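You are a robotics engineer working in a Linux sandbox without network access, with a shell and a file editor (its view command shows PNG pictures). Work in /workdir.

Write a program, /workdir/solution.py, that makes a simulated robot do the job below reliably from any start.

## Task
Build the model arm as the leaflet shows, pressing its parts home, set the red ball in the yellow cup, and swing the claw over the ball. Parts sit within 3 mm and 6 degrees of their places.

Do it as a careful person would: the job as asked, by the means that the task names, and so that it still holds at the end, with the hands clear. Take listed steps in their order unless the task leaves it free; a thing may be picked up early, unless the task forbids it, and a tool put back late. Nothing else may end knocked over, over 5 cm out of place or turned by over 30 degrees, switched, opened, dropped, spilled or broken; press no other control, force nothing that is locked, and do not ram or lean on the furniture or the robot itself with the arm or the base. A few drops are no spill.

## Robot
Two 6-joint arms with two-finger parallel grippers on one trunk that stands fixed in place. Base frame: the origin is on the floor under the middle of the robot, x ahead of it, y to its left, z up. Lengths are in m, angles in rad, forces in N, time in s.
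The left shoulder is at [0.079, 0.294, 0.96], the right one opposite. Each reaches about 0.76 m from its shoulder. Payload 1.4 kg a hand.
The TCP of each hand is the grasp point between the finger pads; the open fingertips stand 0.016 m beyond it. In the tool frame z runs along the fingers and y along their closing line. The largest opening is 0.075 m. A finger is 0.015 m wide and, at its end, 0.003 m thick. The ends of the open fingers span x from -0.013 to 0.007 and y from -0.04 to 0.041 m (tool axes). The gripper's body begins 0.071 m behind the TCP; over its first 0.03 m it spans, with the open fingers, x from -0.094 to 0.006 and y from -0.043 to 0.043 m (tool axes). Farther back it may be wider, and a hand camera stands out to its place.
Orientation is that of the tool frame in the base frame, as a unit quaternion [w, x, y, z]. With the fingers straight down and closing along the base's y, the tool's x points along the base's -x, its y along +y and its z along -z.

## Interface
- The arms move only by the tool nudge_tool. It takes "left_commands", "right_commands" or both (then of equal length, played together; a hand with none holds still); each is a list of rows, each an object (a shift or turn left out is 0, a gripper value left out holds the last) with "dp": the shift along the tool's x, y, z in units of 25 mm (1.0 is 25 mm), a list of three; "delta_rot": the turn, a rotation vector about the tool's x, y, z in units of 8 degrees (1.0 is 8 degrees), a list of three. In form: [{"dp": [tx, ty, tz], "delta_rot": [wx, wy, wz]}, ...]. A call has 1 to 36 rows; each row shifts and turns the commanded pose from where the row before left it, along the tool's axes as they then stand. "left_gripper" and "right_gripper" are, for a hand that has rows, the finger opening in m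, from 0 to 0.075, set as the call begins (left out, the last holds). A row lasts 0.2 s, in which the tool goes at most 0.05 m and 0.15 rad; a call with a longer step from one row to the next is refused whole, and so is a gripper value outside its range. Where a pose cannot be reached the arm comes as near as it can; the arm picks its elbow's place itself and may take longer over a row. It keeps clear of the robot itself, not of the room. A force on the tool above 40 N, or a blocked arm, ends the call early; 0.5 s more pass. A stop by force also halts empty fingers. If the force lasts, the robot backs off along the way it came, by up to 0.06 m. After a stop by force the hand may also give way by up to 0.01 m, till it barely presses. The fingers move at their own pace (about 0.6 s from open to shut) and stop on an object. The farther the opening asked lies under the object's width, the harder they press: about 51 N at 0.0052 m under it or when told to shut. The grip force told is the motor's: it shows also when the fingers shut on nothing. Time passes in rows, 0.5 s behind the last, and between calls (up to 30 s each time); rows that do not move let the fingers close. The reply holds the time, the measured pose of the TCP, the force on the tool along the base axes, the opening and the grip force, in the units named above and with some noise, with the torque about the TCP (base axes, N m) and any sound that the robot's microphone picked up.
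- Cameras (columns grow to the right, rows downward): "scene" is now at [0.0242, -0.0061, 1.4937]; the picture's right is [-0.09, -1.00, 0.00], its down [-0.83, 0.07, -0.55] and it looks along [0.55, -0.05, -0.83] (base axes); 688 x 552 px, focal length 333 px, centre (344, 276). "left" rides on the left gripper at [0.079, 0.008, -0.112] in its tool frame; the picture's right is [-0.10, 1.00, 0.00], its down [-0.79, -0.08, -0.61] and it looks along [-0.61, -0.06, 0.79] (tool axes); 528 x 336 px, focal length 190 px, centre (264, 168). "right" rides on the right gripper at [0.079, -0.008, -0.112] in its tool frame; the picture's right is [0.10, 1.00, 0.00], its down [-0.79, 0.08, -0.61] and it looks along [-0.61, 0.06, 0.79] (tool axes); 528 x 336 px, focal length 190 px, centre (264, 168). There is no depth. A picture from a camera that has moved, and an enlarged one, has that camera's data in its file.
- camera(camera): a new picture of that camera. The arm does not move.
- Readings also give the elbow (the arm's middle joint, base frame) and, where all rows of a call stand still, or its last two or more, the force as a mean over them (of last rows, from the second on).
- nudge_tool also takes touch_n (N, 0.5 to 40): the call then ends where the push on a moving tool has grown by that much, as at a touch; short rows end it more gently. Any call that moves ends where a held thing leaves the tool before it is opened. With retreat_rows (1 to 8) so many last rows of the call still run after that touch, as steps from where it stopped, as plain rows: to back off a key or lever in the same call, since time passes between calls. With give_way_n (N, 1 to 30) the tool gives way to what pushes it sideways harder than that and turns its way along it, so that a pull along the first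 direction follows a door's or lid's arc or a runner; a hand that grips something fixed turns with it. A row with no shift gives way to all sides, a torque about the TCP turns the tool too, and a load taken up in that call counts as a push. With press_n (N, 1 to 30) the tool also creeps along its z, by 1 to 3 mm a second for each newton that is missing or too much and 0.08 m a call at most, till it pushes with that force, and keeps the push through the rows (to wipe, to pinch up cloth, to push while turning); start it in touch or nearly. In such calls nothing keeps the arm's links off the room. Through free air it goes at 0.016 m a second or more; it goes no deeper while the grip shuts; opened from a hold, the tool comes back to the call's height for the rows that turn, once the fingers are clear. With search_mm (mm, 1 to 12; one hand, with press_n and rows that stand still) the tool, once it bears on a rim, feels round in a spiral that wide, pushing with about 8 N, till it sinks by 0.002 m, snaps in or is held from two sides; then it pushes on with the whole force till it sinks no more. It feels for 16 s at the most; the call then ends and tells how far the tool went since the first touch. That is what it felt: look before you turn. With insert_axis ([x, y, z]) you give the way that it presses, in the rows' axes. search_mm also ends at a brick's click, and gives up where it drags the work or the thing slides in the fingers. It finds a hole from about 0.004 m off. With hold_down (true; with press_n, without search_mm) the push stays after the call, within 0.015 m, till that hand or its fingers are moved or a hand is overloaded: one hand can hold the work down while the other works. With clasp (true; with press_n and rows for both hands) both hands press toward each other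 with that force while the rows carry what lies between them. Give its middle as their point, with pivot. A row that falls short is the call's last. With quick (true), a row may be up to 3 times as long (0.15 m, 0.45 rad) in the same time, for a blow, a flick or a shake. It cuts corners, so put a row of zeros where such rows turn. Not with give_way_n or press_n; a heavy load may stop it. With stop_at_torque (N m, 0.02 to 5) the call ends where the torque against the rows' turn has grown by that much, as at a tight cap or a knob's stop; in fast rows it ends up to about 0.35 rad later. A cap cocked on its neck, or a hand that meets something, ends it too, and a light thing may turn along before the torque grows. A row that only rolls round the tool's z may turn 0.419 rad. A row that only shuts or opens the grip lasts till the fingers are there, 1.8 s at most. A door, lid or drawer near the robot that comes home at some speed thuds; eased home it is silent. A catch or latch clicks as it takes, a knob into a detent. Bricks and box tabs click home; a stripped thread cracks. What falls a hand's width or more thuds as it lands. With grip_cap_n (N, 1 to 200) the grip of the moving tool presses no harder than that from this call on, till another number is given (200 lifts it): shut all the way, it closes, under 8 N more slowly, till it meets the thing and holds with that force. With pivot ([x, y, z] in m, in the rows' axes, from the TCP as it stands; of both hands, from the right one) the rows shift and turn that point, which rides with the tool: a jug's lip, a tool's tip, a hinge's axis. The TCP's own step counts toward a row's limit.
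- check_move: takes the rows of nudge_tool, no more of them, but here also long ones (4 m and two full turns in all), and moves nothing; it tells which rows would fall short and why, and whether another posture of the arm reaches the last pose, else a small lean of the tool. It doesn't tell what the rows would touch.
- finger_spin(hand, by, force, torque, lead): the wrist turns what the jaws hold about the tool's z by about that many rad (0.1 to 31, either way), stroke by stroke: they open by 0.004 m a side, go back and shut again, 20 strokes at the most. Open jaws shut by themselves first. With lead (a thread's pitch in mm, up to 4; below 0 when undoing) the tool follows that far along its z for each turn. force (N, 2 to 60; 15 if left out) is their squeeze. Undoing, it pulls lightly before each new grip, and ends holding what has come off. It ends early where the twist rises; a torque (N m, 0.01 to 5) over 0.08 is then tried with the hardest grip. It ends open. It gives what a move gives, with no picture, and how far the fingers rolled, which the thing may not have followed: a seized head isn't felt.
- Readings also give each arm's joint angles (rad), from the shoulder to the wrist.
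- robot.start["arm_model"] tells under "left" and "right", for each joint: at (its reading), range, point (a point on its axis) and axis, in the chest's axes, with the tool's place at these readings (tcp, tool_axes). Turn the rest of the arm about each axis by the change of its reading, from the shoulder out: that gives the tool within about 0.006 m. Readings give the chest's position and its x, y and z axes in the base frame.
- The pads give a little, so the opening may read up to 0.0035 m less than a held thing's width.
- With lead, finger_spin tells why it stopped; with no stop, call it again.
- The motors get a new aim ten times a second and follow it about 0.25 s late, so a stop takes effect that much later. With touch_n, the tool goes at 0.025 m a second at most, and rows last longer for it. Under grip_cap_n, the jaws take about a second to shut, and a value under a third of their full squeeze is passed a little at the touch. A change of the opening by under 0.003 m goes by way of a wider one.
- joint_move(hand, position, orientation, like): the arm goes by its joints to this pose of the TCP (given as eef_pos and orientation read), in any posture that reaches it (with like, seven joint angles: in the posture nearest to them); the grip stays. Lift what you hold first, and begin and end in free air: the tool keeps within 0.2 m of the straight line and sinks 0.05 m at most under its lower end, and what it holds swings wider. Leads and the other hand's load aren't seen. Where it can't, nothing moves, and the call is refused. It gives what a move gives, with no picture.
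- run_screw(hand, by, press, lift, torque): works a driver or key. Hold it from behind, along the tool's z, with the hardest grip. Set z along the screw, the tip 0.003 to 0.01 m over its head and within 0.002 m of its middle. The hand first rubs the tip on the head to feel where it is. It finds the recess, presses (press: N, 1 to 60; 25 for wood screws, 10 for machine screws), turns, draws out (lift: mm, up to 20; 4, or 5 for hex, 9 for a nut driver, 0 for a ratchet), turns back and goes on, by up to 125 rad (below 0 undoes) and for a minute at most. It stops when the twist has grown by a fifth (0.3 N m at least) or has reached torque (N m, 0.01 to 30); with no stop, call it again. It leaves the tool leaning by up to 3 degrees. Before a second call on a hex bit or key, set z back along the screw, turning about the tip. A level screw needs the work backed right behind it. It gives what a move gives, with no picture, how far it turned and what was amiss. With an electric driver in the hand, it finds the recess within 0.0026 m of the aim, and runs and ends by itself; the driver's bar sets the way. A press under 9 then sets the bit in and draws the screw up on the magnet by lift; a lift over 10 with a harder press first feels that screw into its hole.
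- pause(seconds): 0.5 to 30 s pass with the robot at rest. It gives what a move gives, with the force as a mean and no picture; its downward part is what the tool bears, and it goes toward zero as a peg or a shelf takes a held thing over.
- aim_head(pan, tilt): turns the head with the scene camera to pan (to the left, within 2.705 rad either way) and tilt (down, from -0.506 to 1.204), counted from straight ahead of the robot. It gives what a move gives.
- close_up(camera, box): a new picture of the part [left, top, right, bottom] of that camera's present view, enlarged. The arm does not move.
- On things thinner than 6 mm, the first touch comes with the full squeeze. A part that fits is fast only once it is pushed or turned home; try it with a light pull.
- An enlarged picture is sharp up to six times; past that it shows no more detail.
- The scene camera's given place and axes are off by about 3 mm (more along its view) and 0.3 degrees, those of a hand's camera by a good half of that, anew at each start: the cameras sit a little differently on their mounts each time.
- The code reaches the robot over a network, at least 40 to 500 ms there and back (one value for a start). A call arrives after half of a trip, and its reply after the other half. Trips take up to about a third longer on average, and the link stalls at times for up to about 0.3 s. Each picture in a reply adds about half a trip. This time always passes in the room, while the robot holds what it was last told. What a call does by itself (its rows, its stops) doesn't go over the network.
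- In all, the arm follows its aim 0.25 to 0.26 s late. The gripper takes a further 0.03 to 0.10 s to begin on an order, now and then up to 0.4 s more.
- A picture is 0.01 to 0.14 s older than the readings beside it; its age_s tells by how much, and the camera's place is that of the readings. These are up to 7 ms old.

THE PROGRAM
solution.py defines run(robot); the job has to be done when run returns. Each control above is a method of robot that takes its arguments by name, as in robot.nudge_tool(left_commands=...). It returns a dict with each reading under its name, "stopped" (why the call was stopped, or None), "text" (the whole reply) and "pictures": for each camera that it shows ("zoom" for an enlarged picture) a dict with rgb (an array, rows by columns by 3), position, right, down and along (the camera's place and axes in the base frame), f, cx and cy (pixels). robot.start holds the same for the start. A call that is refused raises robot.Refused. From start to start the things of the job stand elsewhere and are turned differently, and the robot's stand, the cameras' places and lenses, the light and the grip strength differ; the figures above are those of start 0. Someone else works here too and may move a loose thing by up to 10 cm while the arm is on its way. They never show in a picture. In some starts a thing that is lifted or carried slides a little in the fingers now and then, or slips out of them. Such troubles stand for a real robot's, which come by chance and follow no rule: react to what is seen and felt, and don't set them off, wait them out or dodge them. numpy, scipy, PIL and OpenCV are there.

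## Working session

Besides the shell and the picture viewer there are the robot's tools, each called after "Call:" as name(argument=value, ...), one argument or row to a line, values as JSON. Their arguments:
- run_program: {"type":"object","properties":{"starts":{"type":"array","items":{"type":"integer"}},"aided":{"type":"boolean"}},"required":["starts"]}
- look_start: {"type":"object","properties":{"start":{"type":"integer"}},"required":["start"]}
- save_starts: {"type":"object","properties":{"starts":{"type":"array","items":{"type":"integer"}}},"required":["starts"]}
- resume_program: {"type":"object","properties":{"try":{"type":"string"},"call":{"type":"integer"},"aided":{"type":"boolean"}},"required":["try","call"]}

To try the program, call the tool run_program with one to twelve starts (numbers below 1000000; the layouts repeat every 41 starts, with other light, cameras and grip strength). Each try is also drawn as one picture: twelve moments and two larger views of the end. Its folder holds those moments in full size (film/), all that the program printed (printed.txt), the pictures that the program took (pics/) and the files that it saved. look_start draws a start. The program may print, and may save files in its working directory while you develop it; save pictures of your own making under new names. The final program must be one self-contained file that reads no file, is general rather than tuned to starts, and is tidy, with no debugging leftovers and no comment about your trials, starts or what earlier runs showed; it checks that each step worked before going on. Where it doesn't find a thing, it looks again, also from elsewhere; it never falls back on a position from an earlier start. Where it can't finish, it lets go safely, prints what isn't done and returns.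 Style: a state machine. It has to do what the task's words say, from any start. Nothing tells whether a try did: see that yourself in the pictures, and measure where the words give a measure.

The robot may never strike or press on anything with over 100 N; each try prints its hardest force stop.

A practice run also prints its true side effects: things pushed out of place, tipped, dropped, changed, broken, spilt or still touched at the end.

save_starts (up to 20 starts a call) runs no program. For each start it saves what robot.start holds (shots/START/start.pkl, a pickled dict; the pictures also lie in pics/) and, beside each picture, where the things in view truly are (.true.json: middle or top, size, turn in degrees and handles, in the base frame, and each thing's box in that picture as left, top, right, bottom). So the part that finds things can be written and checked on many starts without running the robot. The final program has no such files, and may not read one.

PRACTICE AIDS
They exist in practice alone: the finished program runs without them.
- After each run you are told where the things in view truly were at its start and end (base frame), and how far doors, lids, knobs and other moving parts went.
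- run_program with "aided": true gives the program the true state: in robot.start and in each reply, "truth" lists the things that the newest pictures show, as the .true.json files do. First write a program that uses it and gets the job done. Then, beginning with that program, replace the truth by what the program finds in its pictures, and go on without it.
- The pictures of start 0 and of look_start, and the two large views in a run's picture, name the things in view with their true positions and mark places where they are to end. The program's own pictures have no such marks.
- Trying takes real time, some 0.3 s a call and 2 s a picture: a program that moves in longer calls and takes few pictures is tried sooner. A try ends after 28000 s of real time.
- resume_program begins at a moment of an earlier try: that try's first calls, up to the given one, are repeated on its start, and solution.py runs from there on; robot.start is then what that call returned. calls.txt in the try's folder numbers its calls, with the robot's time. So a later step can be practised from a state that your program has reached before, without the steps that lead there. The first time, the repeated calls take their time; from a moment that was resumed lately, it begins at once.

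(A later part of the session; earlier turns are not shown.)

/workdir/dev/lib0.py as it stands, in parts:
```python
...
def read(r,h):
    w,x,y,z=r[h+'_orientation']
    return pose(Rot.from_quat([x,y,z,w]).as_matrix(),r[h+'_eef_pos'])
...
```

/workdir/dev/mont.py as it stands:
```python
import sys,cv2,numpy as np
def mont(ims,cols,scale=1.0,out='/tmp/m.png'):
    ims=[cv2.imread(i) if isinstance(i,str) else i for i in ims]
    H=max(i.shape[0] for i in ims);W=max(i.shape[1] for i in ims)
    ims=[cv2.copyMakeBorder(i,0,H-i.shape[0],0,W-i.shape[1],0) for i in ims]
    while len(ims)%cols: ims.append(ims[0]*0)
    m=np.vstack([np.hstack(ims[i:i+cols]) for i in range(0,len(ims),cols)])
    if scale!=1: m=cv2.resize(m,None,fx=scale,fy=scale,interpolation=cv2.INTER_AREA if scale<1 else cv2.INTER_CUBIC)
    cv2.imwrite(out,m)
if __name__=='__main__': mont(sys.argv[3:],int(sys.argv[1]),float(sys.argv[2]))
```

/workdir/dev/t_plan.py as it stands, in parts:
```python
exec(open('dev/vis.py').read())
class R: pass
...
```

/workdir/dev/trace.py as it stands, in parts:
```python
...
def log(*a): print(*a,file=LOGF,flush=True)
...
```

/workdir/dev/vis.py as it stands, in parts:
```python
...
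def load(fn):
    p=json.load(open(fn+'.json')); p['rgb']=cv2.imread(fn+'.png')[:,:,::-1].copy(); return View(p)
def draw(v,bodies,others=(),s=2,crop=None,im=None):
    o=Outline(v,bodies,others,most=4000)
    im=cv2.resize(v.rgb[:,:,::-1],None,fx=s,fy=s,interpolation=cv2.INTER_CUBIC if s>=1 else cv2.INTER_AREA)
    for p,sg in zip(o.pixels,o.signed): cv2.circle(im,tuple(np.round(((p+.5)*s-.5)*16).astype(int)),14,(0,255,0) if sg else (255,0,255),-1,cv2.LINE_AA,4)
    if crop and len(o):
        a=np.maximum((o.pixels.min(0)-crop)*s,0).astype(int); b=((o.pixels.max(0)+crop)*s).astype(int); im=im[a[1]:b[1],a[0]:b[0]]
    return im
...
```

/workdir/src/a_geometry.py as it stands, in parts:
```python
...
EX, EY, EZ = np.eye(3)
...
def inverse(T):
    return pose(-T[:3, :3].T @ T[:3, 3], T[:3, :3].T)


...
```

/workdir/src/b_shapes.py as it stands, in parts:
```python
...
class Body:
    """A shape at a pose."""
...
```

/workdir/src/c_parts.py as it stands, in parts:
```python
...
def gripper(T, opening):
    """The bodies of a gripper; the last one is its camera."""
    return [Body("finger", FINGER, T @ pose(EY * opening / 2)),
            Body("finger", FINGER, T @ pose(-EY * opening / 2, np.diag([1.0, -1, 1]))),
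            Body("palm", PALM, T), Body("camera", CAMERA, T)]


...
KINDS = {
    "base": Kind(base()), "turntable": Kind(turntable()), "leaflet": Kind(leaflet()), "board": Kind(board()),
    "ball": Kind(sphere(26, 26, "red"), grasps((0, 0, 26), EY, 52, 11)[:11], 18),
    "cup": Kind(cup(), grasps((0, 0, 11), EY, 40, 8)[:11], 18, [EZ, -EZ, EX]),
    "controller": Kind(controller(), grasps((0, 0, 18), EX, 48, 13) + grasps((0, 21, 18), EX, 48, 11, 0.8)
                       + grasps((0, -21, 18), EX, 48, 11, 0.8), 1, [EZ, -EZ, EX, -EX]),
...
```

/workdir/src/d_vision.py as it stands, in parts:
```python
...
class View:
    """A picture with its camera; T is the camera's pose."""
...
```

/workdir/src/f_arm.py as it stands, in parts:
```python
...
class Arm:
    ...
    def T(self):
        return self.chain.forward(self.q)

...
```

```bash
cd /workdir && cat dev/mont.py dev/ba3.py; cat > dev/show.py <<'E'
exec(open('dev/vis.py').read())
SH={k:v.shape for k,v in KINDS.items()}
def rec(run):
    r=pickle.load(open('runs/%s/rec.pkl'%run,'rb')); return r
def view_of(run,R,no,T=None):
    p=[p for p in R[1] if p[0]==no][0]; im=cv2.imread('runs/%s/v%03d.jpg'%(run,no))[:,:,::-1].copy()
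    v=View(dict(rgb=im,position=(0,0,0),right=EX,down=EY,along=EZ,f=p[5],cx=p[6][0]+.5,cy=p[6][1]+.5)); v.T=T; v.pic=p; return v
def bodies_of(l): return [Body(n,SH[n],T) for n,T in l if n in SH]
def blinds_of(v): return gripper(v.T@inverse(v.pic[4]),v.pic[7])[:3]
def show(run,R,no,k=None,s=2,edges=True):
    rs=[r for r in R[0] if r[0]==no] if k is None else [R[0][k]]
    r=rs[-1]; v=view_of(run,R,r[0],r[1]); b=bodies_of(r[2]+r[3])
    im=draw(v,b,blinds_of(v),s=s) if edges else cv2.resize(v.rgb[:,:,::-1],None,fx=s,fy=s,interpolation=cv2.INTER_CUBIC)
    cv2.putText(im,str(r[0]),(5,25),0,.8,(0,255,255),2); return im
if __name__=='__main__':
    run=sys.argv[1]; R=rec(run); s=float(os.environ.get('S',1.5)); ims=[]
    for a in sys.argv[2:]:
        e=not a.endswith('r'); a=a.rstrip('r'); ims.append(show(run,R,None,int(a[1:]),s,e) if a[0]=='/' else show(run,R,int(a),None,s,e))
    n=int(os.environ.get('C',2))
    while len(ims)%n: ims.append(ims[0]*0)
    cv2.imwrite('/tmp/m.png',np.vstack([np.hstack(ims[i:i+n]) for i in range(0,len(ims),n)]))
E
python3 dev/show.py 016_start3 0 2 98 86 88 95
```

```text
import sys,cv2,numpy as np
def mont(ims,cols,scale=1.0,out='/tmp/m.png'):
    ims=[cv2.imread(i) if isinstance(i,str) else i for i in ims]
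    H=max(i.shape[0] for i in ims);W=max(i.shape[1] for i in ims)
    ims=[cv2.copyMakeBorder(i,0,H-i.shape[0],0,W-i.shape[1],0) for i in ims]
    while len(ims)%cols: ims.append(ims[0]*0)
    m=np.vstack([np.hstack(ims[i:i+cols]) for i in range(0,len(ims),cols)])
    if scale!=1: m=cv2.resize(m,None,fx=scale,fy=scale,interpolation=cv2.INTER_AREA if scale<1 else cv2.INTER_CUBIC)
    cv2.imwrite(out,m)
if __name__=='__main__': mont(sys.argv[3:],int(sys.argv[1]),float(sys.argv[2]))
# generic shape fit: items=[(view,[Body..],others,prior)], build(P)->Shape for bodies named `name`
def shape_fit(items,build,P,fixed=(),reaches=(10,8,6,5,4,3,3,3),sd0=2):
    keys=[k for k in P if k not in fixed]; P0=dict(P); nk=len(keys); N=nk+6*len(items); T0=[it[1].T.copy() for it in items]
    for reach in reaches:
        S=build(P); D=[build({**P,k:P[k]+1e-3}) for k in keys]; H=np.zeros((N,N)); g=np.zeros(N); tot=good=ss=0
        for i,(vs,b,oth,I) in enumerate(items):
            b.shape=S; a=slice(nk+6*i,nk+6*i+6)
            for v in vs:
                o=Outline(v,[b],oth,most=3000)
                if not len(o): continue
                off,st=o.candidates(v,reach); bel=st*np.exp(-.5*(off/max(reach/2.5,1))**2); bel*=(o.weight/(bel.sum(1)+.2))[:,None]
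                J=np.zeros((len(o),N)); Jb=o.jacobian(v,b.T[:3,3]); J[:,a]=Jb; eye=apply(inverse(b.T),v.eye); p0=S.contour(eye)[1]
                for ki,d in enumerate(D):
                    p1=d.contour(eye)[1]
                    if len(p1)==len(p0):
                        d=((p1-p0)[o.row]@b.T[:3,:3].T)/1e-3
                        if np.abs(d).max()<.05: J[:,ki]=(Jb[:,:3]*d).sum(1)
                w=bel.sum(1); H+=(J.T*w)@J/2; g+=J.T@(bel*off).sum(1)/2; tot+=o.weight.sum(); good+=w.sum(); ss+=(bel*off**2).sum()
            H[a,a]+=I; g[a]-=I@gap(T0[i],b.T)
        for ki,k in enumerate(keys): H[ki,ki]+=1/sd0**2; g[ki]-=(P[k]-P0[k])/sd0**2
        x=np.linalg.solve(H,g)
        for ki,k in enumerate(keys): P[k]+=x[ki]
        for i,it in enumerate(items): it[1].T=twist(x[nk+6*i:][:6],it[1].T[:3,3])@it[1].T
        print(round(good/tot,3),round(np.sqrt(ss/good),2),end='; ')
    sd=np.sqrt(np.diag(np.linalg.inv(H))); print(); print(' '.join('%s=%.1f%s'%(k,P[k],'?' if sd[i]>.3 else '') for i,k in enumerate(keys)))
    for it in items: it[1].shape=build(P)
```

View /tmp/m.png

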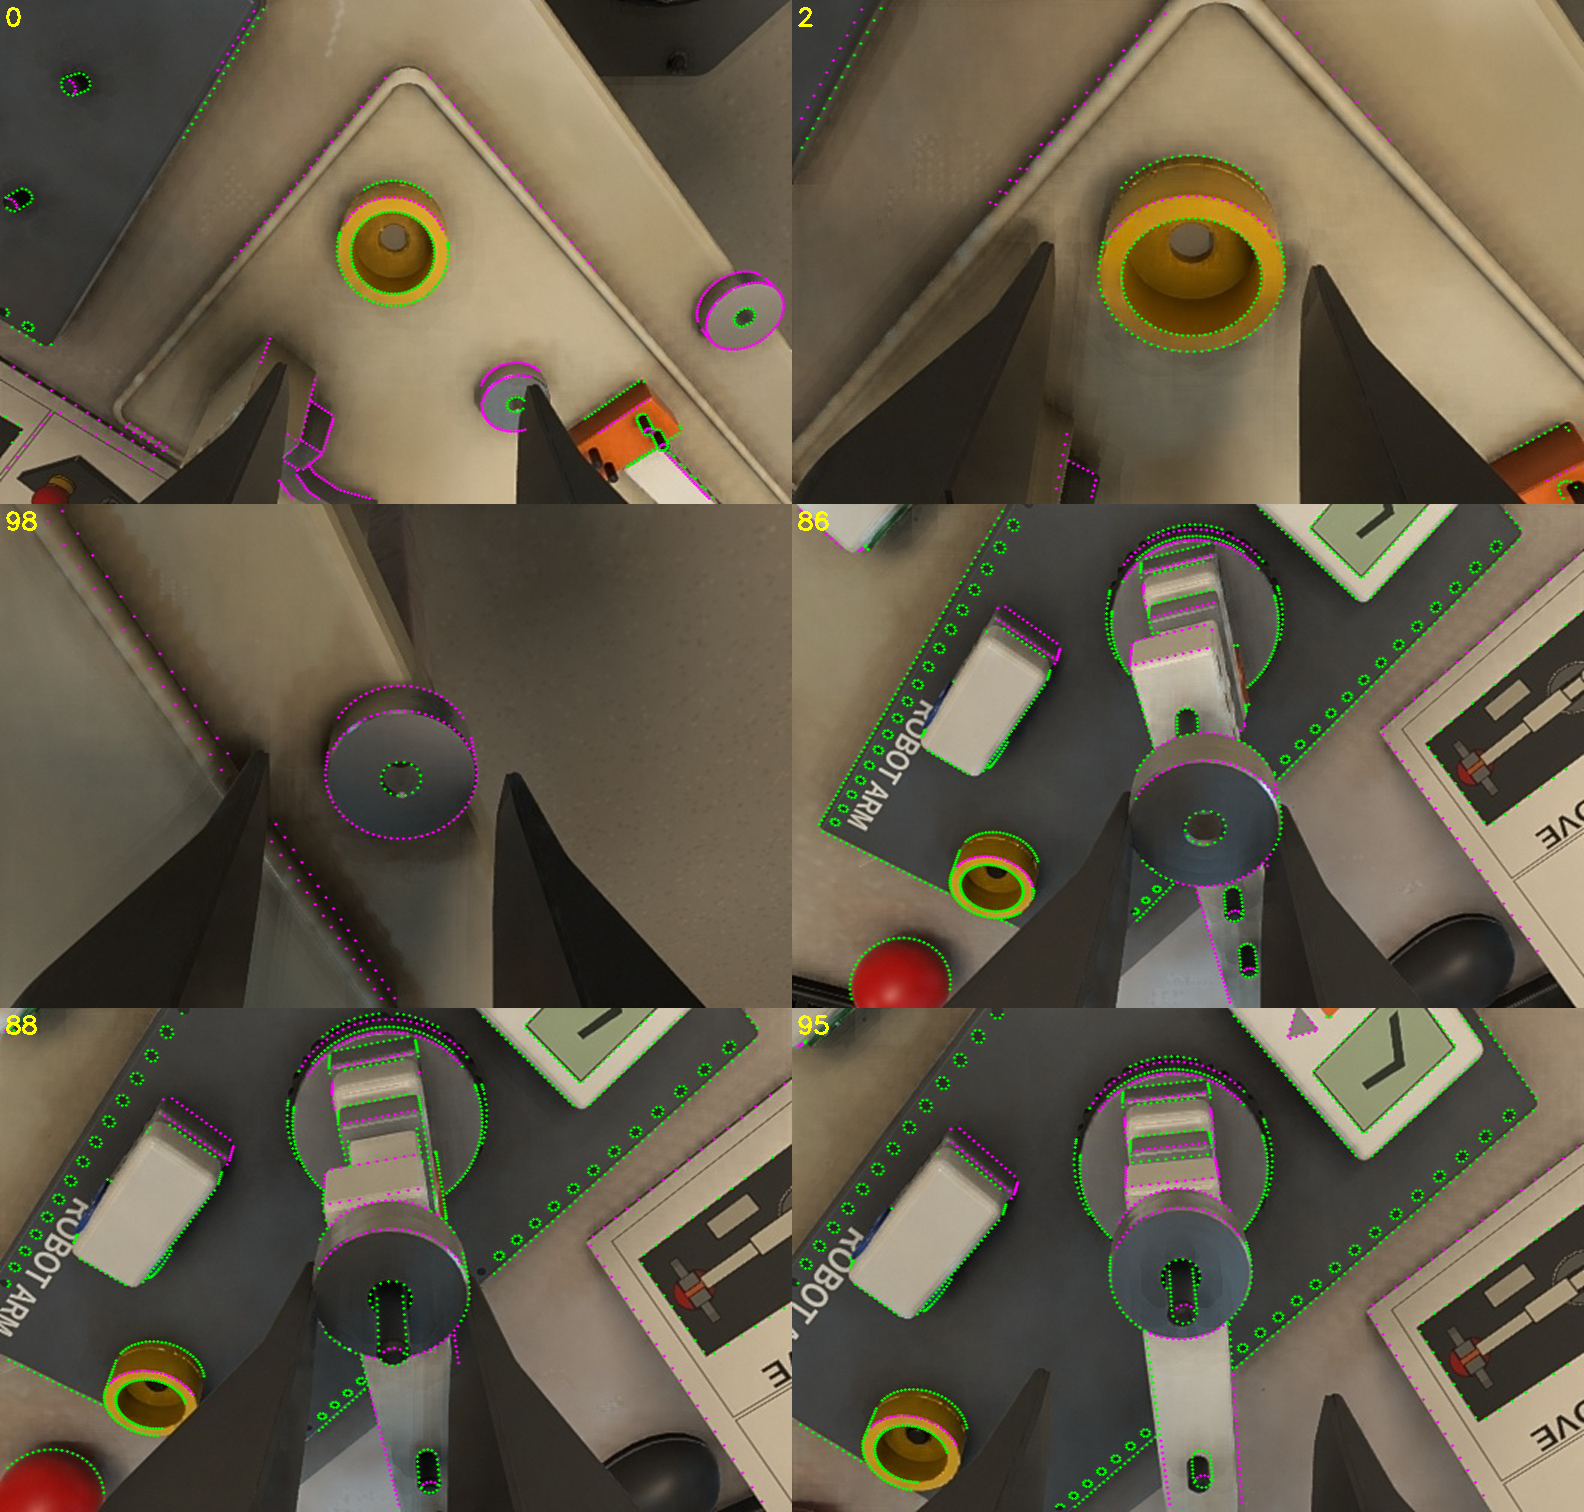

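```bash
cd /workdir && cat > dev/brief.sh <<'E'
#!/bin/sh
# brief.sh run from-pattern to-pattern
sed -n "/$2/,/$3/p" runs/$1/log.txt | awk '/fit#/{split($1,a,"[#/]"); no=a[2]; next} /seat: /{s="#" no " " $0; sub(/ +seat: part is off/," off",s); next} /line_up</{lu++; next} /push_home<fit/{if(p)print p; p=""; print s, "lu" lu; lu=0; s=""; next} /press<_pr/{h=($0~/snap/)?"SNAP":""; next} /press [0-9]+ N/{x=$0; sub(/.*part-point/,"",x); gsub(/ +/," ",x); p=p " " $2 x h; next} /go<fit_part|let_go<fit/{if(p)print p; p=""; if(s)print "    after" s; s=""; next} /^(==|!!|>>)/{print}' | cut -c1-${W:-260}
E
chmod +x dev/brief.sh; dev/brief.sh 016_start3 '^== 700 call' '^== 1168 call'; dev/brief.sh 016_start3 '^== 1572 call' '^== 2010 call 1445'
```

```text
== 700 call 430 MOUNT weight R(378,-238,159)t1/g48 c0.2 route 0.2
#104 off [1.0 -0.1 21.9 | 0.7 -0.5 -0.0] swing 49.6 grip [-1.7 1.7 -0.4 | -0.9 -3.1 0.1] lu12
 0 [0.1 0.8 7. ] 0 [-0.2 0.9 3.5] 0 [-0.1 0.9 2.4] 2 [-0.1 0.7 2.3] 4 [-0.2 1.1 2.3] 6 [-0.4 1. 2.1] 8 [-0.5 1. 2. ] 10 [-0.5 0.5 1.9] 12 [-0.6 0.5 1.7]
    after#105 off [0.3 -0.7 1.9 | 0.2 -0.1 0.0] swing 49.8 grip [-1.7 1.5 -0.1 | -0.7 -3.1 0.2]
#109 off [1.2 -0.1 24.2 | 0.5 -0.8 -0.0] swing 49.9 grip [-1.5 1.6 -0.5 | -0.3 -3.8 0.2] lu12
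 0 [0.4 0.5 9.2] 0 [0.2 0.6 5.2] 0 [0.3 0.4 2.5] 0 [0.3 0.4 2.4] 2 [0.2 0.3 2.4] 4 [0. 0.6 2.4] 6 [0.1 0.3 2.3] 8 [0. 0.5 2.1] 10 [0.1 0.2 2. ] 12 [-0.1 0.2 1.7]
    after#110 off [0.5 -1.1 2.2 | 1.9 0.4 0.0] swing 50.3 grip [-0.6 1.7 -0.6 | -0.5 -1.9 0.3]
#111 off [2.5 -0.0 25.0 | 0.5 -0.2 -0.0] swing 49.9 grip [-1.6 1.9 -0.3 | -0.9 -3.8 0.3] lu0
 0 [-1.2 0.8 10.9] 0 [-1.2 0.8 7.9] 0 [-1.2 0.7 4.9] 0 [-1.3 0.5 2. ] 0 [-1.3 0.4 1.9] 2 [-1.4 0.4 1.8] 4 [-1.4 0.7 1.8] 6 [-1.4 0.6 1.9] 8 [-1.4 0.8 1.7] 10 [-1.5 0.7 1.6] 12 [-1.8 0.7 1.4]
    after#112 off [0.2 -0.7 1.5 | 0.9 0.1 -0.0] swing 50.5 grip [-1.3 1.5 -0.0 | -0.3 -3.0 0.3]
#116 off [-1.2 0.5 23.8 | 0.3 0.4 -0.0] swing 50.5 grip [-1.4 2.0 -0.6 | -0.7 -4.8 0.2] lu9
 0 [ 0.9 -0. 10.9] 0 [0.7 0.3 5.2] 0 [0.6 0. 1.7] 0 [0.7 0.1 1.5] 2 [0.8 0.1 1.9] 4 [ 0.4 -0.1 1.6] 6 [ 0.6 -0.5 1.4] 8 [ 0.8 -0.6 1.4] 10 [ 0.7 -0.8 1.4] 12 [ 0.7 -0.7 1.4]
    after#117 off [-0.1 -0.8 1.8 | -0.2 -0.6 0.0] swing 50.8 grip [-1.4 1.6 -0.5 | -0.5 -4.8 0.2]
#120 off [0.3 2.1 23.2 | 0.1 -0.5 0.0] swing 50.6 grip [-1.6 2.0 -0.6 | -0.8 -5.3 0.1] lu4
 0 [-0.8 -1.3 8.3] 0 [-0.4 -2.3 2. ] 0 [-1. -0.9 1.7] 2 [-1. -0.9 1.6] 4 [-0.9 -1. 1.5] 6 [-0.9 -1.2 1.6] 8 [-0.9 -1.2 1.6] 10 [-1. -1.3 1.5] 12 [-1. -1.4 1.4]
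    after#121 off [-0.2 0.1 1.3 | -0.4 -0.2 0.0] swing 50.8 grip [-1.8 1.6 -0.2 | -0.5 -5.1 0.1]
#125 off [1.3 -1.5 25.1 | -0.2 -0.5 0.0] swing 50.5 grip [-1.7 1.8 -0.6 | -0.7 -5.8 -0.0] lu7
 0 [-0.5 1.3 9.5] 0 [-0.1 0.8 4.4] 0 [0.1 0.6 2.3] 0 [0.1 0.5 2. ] 2 [-0. 0.5 2. ] 4 [0.1 0.6 1.6] 6 [0.1 0.6 1.6] 8 [-0. 0.7 1.5] 10 [-0.1 0.5 1.4] 12 [-0.6 0.7 1.3]
    after#126 off [0.1 -0.5 1.3 | 1.2 -0.1 0.0] swing 50.7 grip [-1.6 1.6 -0.2 | -0.7 -4.6 -0.0]
!! Trouble: the upper counterweight does not go home
>> Trouble: the upper counterweight does not go home.
== 885 call 574 RECOVER  
== 887 call 575 SURVEY  
== 892 call 586 MOUNT weight R(378,-238,159)t5/g48 c0.0 route 0.0
#131 off [1.3 1.3 23.1 | 0.7 -1.5 0.0] swing 50.8 grip [-1.5 2.0 -0.7 | -1.8 -5.2 -0.0] lu14
 0 [-1.2 -0.9 8.8] 0 [-1.3 -0.8 2.8] 0 [-1.4 -0.6 1.3] 0 [-1.5 -0.6 1.2] 2 [-1.5 -0.5 1.1] 4 [-1.5 -0.5 1. ] 6 [-1.4 -0.4 1. ] 8 [-1.4 -0.6 0.9] 10 [-1.4 -0.4 1.1] 12 [-1.1 -0.6 0.8]
    after#132 off [-0.7 0.3 1.6 | -0.2 0.7 -0.0] swing 50.7 grip [-1.2 2.1 -1.0 | -1.7 -5.6 0.0]
#137 off [1.3 1.3 22.1 | 0.3 -0.0 -0.0] swing 50.5 grip [-1.5 2.1 -0.6 | -2.1 -5.1 -0.1] lu15
 0 [-0.6 -0.9 9.4] 0 [-1.2 -0.5 4.7] 0 [-1.2 -0.6 1.3] 0 [-1.3 -0.6 1.3] 2 [-1. -0.3 1.1] 4 [-1. -0.2 1.2] 6 [-1.2 -0.5 0.6] 8 [-1.2 -0.5 0.7] 10 [-1.3 -0.5 0.6] 12 [-1.3 -0.5 0.5]
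    after#138 off [0.0 0.5 1.2 | 0.2 0.6 -0.0] swing 50.3 grip [-1.4 2.1 -0.6 | -2.1 -5.3 -0.1]
#143 off [3.3 1.3 24.5 | 0.2 -0.2 0.0] swing 50.0 grip [-1.6 2.2 -0.6 | -2.5 -5.4 -0.2] lu20
 0 [ 0.2 1.1 17.9] 2 [ 0.2 1. 17.6] 4 [ 0.2 1. 17.7]
    after#144 off [3.0 1.9 17.2 | 0.3 -0.5 0.0] swing 50.1 grip [-1.7 2.3 -0.4 | -2.6 -5.3 -0.2]
#149 off [0.3 1.7 24.9 | 0.1 -0.1 -0.0] swing 50.0 grip [-1.7 2.2 -0.4 | -2.6 -5.3 -0.3] lu18
 0 [ 0.1 -1.1 6.3] 0 [ 0.2 -0.5 1.5] 0 [ 0.1 -0.3 1.2] 2 [-0.2 0.1 1.1] 4 [-0.1 -0.5 1. ] 6 [-0.1 -0.6 0.9] 8 [-0.4 0.7 0.8] 10 [-0.2 -0.5 0.9] 12 [-0.2 -0.3 0.8]
    after#150 off [-0.2 0.5 1.1 | 0.0 0.3 -0.0] swing 50.2 grip [-1.6 2.1 -0.4 | -2.3 -5.3 -0.3]
#155 off [3.1 4.7 24.2 | 0.1 0.2 -0.0] swing 49.9 grip [-1.7 2.2 -0.6 | -2.2 -5.8 -0.4] lu20
 0 [-1.1 -2.2 8.9] 0 [-1.3 -2.1 3.7] 0 [-1.2 -2. 1.2] 0 [-1.2 -1.9 1.3] 2 [-1.3 -1.9 1.2] 4 [-1.1 -1.9 1. ] 6 [-1.1 -1.8 0.9] 8 [-1.2 -2. 0.9] 10 [-1.3 -2.1 0.7] 12 [-1.3 -2.1 0.6]
    after#156 off [-0.3 0.5 1.4 | -0.2 0.4 -0.0] swing 49.7 grip [-1.6 2.1 -0.5 | -2.2 -5.7 -0.4]
#161 off [0.3 -0.4 24.6 | -0.5 1.4 0.0] swing 49.5 grip [-1.7 2.1 -0.9 | -1.9 -6.4 -0.5] lu20
 0 [-0.8 -0.2 10.6] 0 [-1. -0.3 4.7] 0 [-1.4 0.2 1.8] 0 [-1.6 0.4 1.7] 2 [-1.4 0.4 1.8] 4 [-1.5 0.4 1.6] 6 [-1.6 0.3 1.6] 8 [-1.6 0.5 1.6] 10 [-1.7 0.6 1.5] 12 [-1.7 0.5 1.4]
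    after#162 off [-1.6 0.4 2.5 | 0.1 0.7 -0.0] swing 49.9 grip [-1.1 2.1 -1.3 | -1.7 -6.7 -0.6]
!! Trouble: the upper counterweight does not go home
>> Trouble: the upper counterweight does not go home.
== 1168 call 795 RECOVER  
== 1572 call 1102 MOUNT green R(433,-282,148)t10/g45 c0.1 route 0.1
#220 off [1.2 1.0 14.6 | -0.2 -0.6 -0.3] swing 48.8 grip [-1.8 1.4 -0.3 | 0.5 0.5 0.6] lu16
 0 [-0.8 0.1 10.8] 2 [-0.7 -0.3 10.8] 4 [-0.5 -0.2 10.6]
    after#221 off [0.7 1.9 10.9 | 0.4 0.2 0.0] swing 48.8 grip [-1.9 1.3 -0.0 | 0.4 0.1 0.5]
#226 off [2.2 0.9 14.3 | 0.1 -0.1 -0.0] swing 48.9 grip [-1.8 1.3 -0.1 | 0.4 0.3 0.5] lu15
 0 [ 0.8 0.2 11.3] 2 [ 1.1 0.2 10.7] 4 [ 1.1 0.1 10.6]
    after#227 off [2.2 1.7 11.0 | 0.1 -0.4 0.1] swing 49.0 grip [-1.9 1.3 -0.1 | 0.4 0.3 0.4]
#232 off [2.1 1.5 12.6 | -0.0 -0.2 -0.1] swing 49.0 grip [-1.9 1.3 -0.1 | 0.3 0.3 0.5] lu11
 0 [ 2.7 0.3 11.2] 2 [ 2.6 0.5 11.2] 4 [ 2.6 0.2 11. ]
    after#233 off [5.4 1.3 11.1 | 0.2 -0.6 0.0] swing 49.0 grip [-2.0 1.3 0.0 | 0.4 0.2 0.4]
#238 off [0.5 2.6 15.8 | 0.0 0.6 0.2] swing 49.1 grip [-1.9 1.3 -0.1 | 0.4 0.2 0.4] lu20
 0 [ 0.4 0.3 11.1] 2 [ 0.5 -0. 10.4] 4 [ 0.6 0.1 10.5]
    after#239 off [-0.0 2.4 11.0 | 0.4 -0.7 0.2] swing 49.1 grip [-1.9 1.3 -0.1 | 0.3 0.2 0.3]
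#241 off [0.5 1.7 13.0 | -0.4 -0.7 -0.2] swing 49.1 grip [-2.0 1.3 -0.1 | 0.4 0.3 0.4] lu4
== 1721 call 1221 INSPECT  
>> The green motor is in place, seen 1.5 mm from its seat.
== 1721 call 1222 PICK jaw R(442,-68,57)t20/g42 c0.1 route 1.7
== 1747 call 1234 MOUNT jaw R(532,-341,147)t23/g42 c0.8 route 0.8
#251 off [0.9 -2.2 16.6 | -0.0 -0.1 -0.3] swing 51.5 grip [-0.9 -4.2 0.8 | 3.5 -0.1 0.6] lu16
 0 [-0.6 -0. 2. ] 0 [-0.3 0.2 1.6] 2 [0. 0.2 0.3] 4 [ 0.1 -0.1 -0.4] 6 [ 0.1 -0.4 -0.5] 8 [-0.1 -0. -0.5] 10 [-0. -0.6 -0.9] 12 [-0. -0.4 -1.2]
    after#252 off [1.0 0.7 -0.0 | -0.4 -0.5 0.4] swing 50.5 grip [-0.9 -4.6 0.9 | 3.4 0.0 0.5]
#255 off [0.9 -0.2 16.0 | 0.2 -0.6 0.2] swing 51.5 grip [-1.0 -4.5 0.9 | 3.5 0.3 1.0] lu7
 0 [0.4 0.7 6.3] 0 [1.1 0.9 0.8] 0 [1.5 1.2 0.5] 2 [1.3 1.1 0.4] 4 [1.2 0.6 0.3] 6 [ 0.9 0.2 -0.1] 8 [ 0.7 -0.1 -0.3] 10 [ 0.2 0.2 -0.2] 12 [-1.1 -1.7 -0.8]
    after#256 off [-0.0 -2.7 2.2 | -1.4 -0.4 -0.7] swing 51.5 grip [-1.0 -4.1 0.6 | 3.6 0.5 1.0]
#261 off [1.9 0.2 15.6 | -0.5 -1.1 0.1] swing 51.5 grip [-1.0 -4.4 0.7 | 3.6 -0.0 0.8] lu15
 0 [-0.2 0.2 10.5] 2 [ 1. 2. 10.1] 4 [-1.2 0.4 1.8] 4 [-1. 1. 0.7] 6 [0.3 1.5 0.1] 8 [-0.6 1.1 0. ] 10 [-0.3 1. -0.6] 12 [-0.8 0.5 -0.5]
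    after#262 off [0.6 -0.6 1.1 | -0.3 -0.6 -1.0] swing 51.5 grip [-1.0 -4.8 1.0 | 3.5 0.0 1.0]
#267 off [-1.3 -0.5 14.0 | 0.2 0.0 -0.3] swing 51.5 grip [-1.0 -4.4 0.8 | 3.6 -0.1 0.4] lu6
 0 [ 1. -0.6 11.4] 0 [ 1.7 -0.3 8.2] 0 [ 1.4 -0.3 7.6] 2 [1.7 0.1 6.1] 2 [ 1.7 -0.3 5.1] 4 [2.1 0.1 1. ] 4 [ 2. -0.1 1.2] 6 [1.7 0.1 1.1] 8 [ 1.2 -0.8 0.3] 10 [ 0.6 -0.7 0.4] 12 [ 0.4 -1.1 -0.2]
    after#268 off [-0.2 -2.3 2.2 | -0.5 -0.3 -0.5] swing 51.5 grip [-1.1 -4.2 0.6 | 3.6 -0.0 0.4]
#273 off [-0.3 0.5 13.6 | -0.3 -0.7 0.1] swing 51.5 grip [-1.1 -4.1 0.4 | 4.0 -0.1 0.8] lu11
 0 [ 2.2 -1. 11.3] 0 [ 1.8 0.5 10.6] 2 [0.6 0.1 4.2] 2 [1.2 0.7 2.1] 2 [1.2 0.2 1.1] 4 [ 1.4 -0. 0.2] 6 [1.3 0.4 0.5] 8 [ 0.8 -0.8 -0. ] 10 [ 0.7 -0.7 0. ] 12 [ 0.2 -0.3 -0.5]
    after#274 off [0.4 -0.4 1.4 | -0.4 -0.7 -0.1] swing 51.5 grip [-1.2 -4.1 0.4 | 3.8 0.1 0.8]
#278 off [0.3 -1.2 17.0 | -0.0 -0.4 0.3] swing 51.5 grip [-1.0 -4.3 0.6 | 3.9 0.1 0.6] lu6
 0 [ 1.1 -0.1 14.9] 0 [ 0.8 -0.2 13. ] 0 [ 1.4 -0.3 11.4] 0 [ 1.6 0.1 11.4] 2 [ 1.8 0.1 10.8] 4 [ 2. 0.9 10.9]
    after#279 off [1.4 -2.4 11.6 | 0.1 -0.9 -0.2] swing 51.5 grip [-1.0 -4.3 0.7 | 3.8 0.0 0.6]
!! Trouble: the left jaw does not go home
>> Trouble: the left jaw does not go home.
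== 1944 call 1396 RECOVER  
== 1946 call 1397 SURVEY  
== 1950 call 1408 MOUNT jaw R(533,-340,147)t24/g42 c0.5 route 0.5
#284 off [2.1 -3.2 16.9 | -0.3 -1.0 -0.3] swing 52.5 grip [-1.0 -4.4 0.9 | 3.6 0.0 0.2] lu15
 0 [-0.4 -0.7 10.7] 2 [1.6 3.5 4.2] 2 [1.1 1.8 0.7] 2 [0.5 1.4 0.4] 4 [-0.1 -0.1 -0.1] 6 [-0.4 -1.4 0. ] 8 [-0.1 -0.4 -0.5] 10 [-0.1 -0.4 -0.6] 12 [-0.9 -0.6 -1.1]
    after#285 off [0.7 -0.1 0.6 | -0.7 -0.0 0.4] swing 51.4 grip [-1.0 -4.5 0.8 | 3.7 0.1 0.4]
== 2010 call 1444 INSPECT  
>> The left jaw is in place, seen 1.1 mm from its seat.
== 2010 call 1445 PICK jaw L(428,-36,18)t5/g24L c1.8 route 8.9
```

```bash
cd /workdir && ls -la . src dev runs | head -150 && wc -l src/*.py
```

```text
.:
total 176
drwxr-xr-x 10 agent agent   4096 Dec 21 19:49 .
drwxr-xr-x 22 root  root    4096 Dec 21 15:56 ..
drwxr-xr-x  2 agent agent   4096 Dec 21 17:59 __pycache__
drwxr-xr-x  3 agent agent   4096 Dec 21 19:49 bak
drwxr-xr-x  2 agent agent   4096 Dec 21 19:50 dev
-rwxr-xr-x  1 agent agent    309 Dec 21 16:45 mk.sh
drwxr-xr-x  2 agent agent   4096 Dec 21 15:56 pics
drwxr-xr-x 34 agent agent   4096 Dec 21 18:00 runs
drwxr-xr-x 22 agent agent   4096 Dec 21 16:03 shots
-rw-r--r--  1 agent agent 119040 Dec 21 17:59 solution.py
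drwxr-xr-x  2 agent agent   4096 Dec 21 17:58 src
drwxr-xr-x  3 agent agent   4096 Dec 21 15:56 start0
-rw-r--r--  1 agent agent    471 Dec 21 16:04 tab.py
-rw-r--r--  1 agent agent   1053 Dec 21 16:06 tab2.py

dev:
total 176
drwxr-xr-x  2 agent agent 4096 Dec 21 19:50 .
drwxr-xr-x 10 agent agent 4096 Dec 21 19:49 ..
-rw-r--r--  1 agent agent 1144 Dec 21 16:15 an1.py
-rw-r--r--  1 agent agent 1339 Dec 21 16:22 ba.py
-rw-r--r--  1 agent agent 2667 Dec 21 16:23 ba2.py
-rw-r--r--  1 agent agent 1848 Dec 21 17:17 ba3.py
-rwxr-xr-x  1 agent agent  555 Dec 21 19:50 brief.sh
-rw-r--r--  1 agent agent 3043 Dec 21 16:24 cad.json
-rw-r--r--  1 agent agent 3948 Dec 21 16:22 cad.py
-rw-r--r--  1 agent agent 2024 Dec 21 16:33 e10.py
-rw-r--r--  1 agent agent 2246 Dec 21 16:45 e11.py
-rw-r--r--  1 agent agent  990 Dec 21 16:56 e12.py
-rw-r--r--  1 agent agent 1072 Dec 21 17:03 e13.py
-rw-r--r--  1 agent agent  748 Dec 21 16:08 kin0.py
-rw-r--r--  1 agent agent 3601 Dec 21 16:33 lib0.py
-rw-r--r--  1 agent agent 1171 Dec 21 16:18 meas.py
-rw-r--r--  1 agent agent  624 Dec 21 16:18 mont.py
-rw-r--r--  1 agent agent 1338 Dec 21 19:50 show.py
-rw-r--r--  1 agent agent 1589 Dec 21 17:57 t_plan.py
-rw-r--r--  1 agent agent 1374 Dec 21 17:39 t_survey.py
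-rw-r--r--  1 agent agent 1472 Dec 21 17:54 t_why.py
-rw-r--r--  1 agent agent 4768 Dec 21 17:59 trace.py
-rw-r--r--  1 agent agent 1143 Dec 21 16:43 truthworld.py
-rw-r--r--  1 agent agent 2464 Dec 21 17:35 vis.py
-rw-r--r--  1 agent agent 3985 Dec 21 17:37 world1.pkl
-rw-r--r--  1 agent agent 3614 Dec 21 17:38 world10.pkl
-rw-r--r--  1 agent agent 4254 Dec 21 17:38 world14.pkl
-rw-r--r--  1 agent agent 4497 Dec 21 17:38 world15.pkl
-rw-r--r--  1 agent agent 4081 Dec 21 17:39 world16.pkl
-rw-r--r--  1 agent agent 4129 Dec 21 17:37 world2.pkl
-rw-r--r--  1 agent agent 3982 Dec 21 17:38 world3.pkl
-rw-r--r--  1 agent agent 4401 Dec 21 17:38 world4.pkl
-rw-r--r--  1 agent agent 4206 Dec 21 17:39 world5.pkl
-rw-r--r--  1 agent agent 4237 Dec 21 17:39 world6.pkl
-rw-r--r--  1 agent agent 4129 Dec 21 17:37 world8.pkl
-rw-r--r--  1 agent agent 3886 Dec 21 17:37 world9.pkl

runs:
total 152
drwxr-xr-x 34 agent agent  4096 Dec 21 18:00 .
drwxr-xr-x 10 agent agent  4096 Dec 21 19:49 ..
drwxr-xr-x  3 agent agent  4096 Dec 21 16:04 002_start1
drwxr-xr-x  4 agent agent  4096 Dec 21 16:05 003_start0
drwxr-xr-x  4 agent agent  4096 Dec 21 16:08 004_start0
drwxr-xr-x  4 agent agent  4096 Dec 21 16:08 004_start1
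drwxr-xr-x  4 agent agent  4096 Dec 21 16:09 005_start0
drwxr-xr-x  4 agent agent  4096 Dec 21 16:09 005_start1
drwxr-xr-x  4 agent agent  4096 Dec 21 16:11 006_start0
drwxr-xr-x  4 agent agent  4096 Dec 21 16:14 007_start0
drwxr-xr-x  4 agent agent  4096 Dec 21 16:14 007_start3
drwxr-xr-x  4 agent agent  4096 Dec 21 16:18 008_start0
drwxr-xr-x  4 agent agent  4096 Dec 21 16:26 009_start1
drwxr-xr-x  4 agent agent  4096 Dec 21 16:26 009_start10
drwxr-xr-x  4 agent agent  4096 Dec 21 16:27 009_start14
drwxr-xr-x  4 agent agent  4096 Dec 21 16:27 009_start15
drwxr-xr-x  4 agent agent  4096 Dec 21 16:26 009_start16
drwxr-xr-x  4 agent agent  4096 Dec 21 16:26 009_start2
drwxr-xr-x  4 agent agent  4096 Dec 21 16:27 009_start3
drwxr-xr-x  4 agent agent  4096 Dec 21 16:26 009_start4
drwxr-xr-x  4 agent agent  4096 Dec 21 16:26 009_start5
drwxr-xr-x  4 agent agent  4096 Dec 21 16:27 009_start6
drwxr-xr-x  4 agent agent  4096 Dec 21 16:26 009_start8
drwxr-xr-x  4 agent agent  4096 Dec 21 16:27 009_start9
drwxr-xr-x  4 agent agent  4096 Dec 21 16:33 010_start0
drwxr-xr-x  4 agent agent  4096 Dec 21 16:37 011_start0
drwxr-xr-x  4 agent agent  4096 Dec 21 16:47 012_start3
drwxr-xr-x  4 agent agent  4096 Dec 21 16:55 013_start3
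drwxr-xr-x  4 agent agent  4096 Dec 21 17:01 014_start12
drwxr-xr-x  4 agent agent  4096 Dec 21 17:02 014_start3
drwxr-xr-x  4 agent agent  4096 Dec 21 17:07 015_start16
drwxr-xr-x  4 agent agent  4096 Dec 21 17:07 015_start3
drwxr-xr-x  4 agent agent 12288 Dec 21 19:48 016_start3
drwxr-xr-x  4 agent agent 12288 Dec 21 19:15 016_start8

src:
total 144
drwxr-xr-x  2 agent agent  4096 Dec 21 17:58 .
drwxr-xr-x 10 agent agent  4096 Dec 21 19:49 ..
-rw-r--r--  1 agent agent  2096 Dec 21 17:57 a_geometry.py
-rw-r--r--  1 agent agent  9050 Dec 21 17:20 b_shapes.py
-rw-r--r--  1 agent agent 11706 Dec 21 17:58 c_parts.py
-rw-r--r--  1 agent agent 14989 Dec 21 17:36 d_vision.py
-rw-r--r--  1 agent agent  4213 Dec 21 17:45 e_kinematics.py
-rw-r--r--  1 agent agent 11743 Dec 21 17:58 f_arm.py
-rw-r--r--  1 agent agent  2488 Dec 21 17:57 g_world.py
-rw-r--r--  1 agent agent 13557 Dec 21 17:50 h_survey.py
-rw-r--r--  1 agent agent  8131 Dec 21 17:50 i_plan.py
-rw-r--r--  1 agent agent 16387 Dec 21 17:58 j_skills.py
-rw-r--r--  1 agent agent 15103 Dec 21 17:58 k_routes.py
-rw-r--r--  1 agent agent  4789 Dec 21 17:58 l_job.py
    87 src/a_geometry.py
   186 src/b_shapes.py
   272 src/c_parts.py
   281 src/d_vision.py
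    75 src/e_kinematics.py
   239 src/f_arm.py
    60 src/g_world.py
   228 src/h_survey.py
   181 src/i_plan.py
   326 src/j_skills.py
   281 src/k_routes.py
   124 src/l_job.py
  2340 total
```

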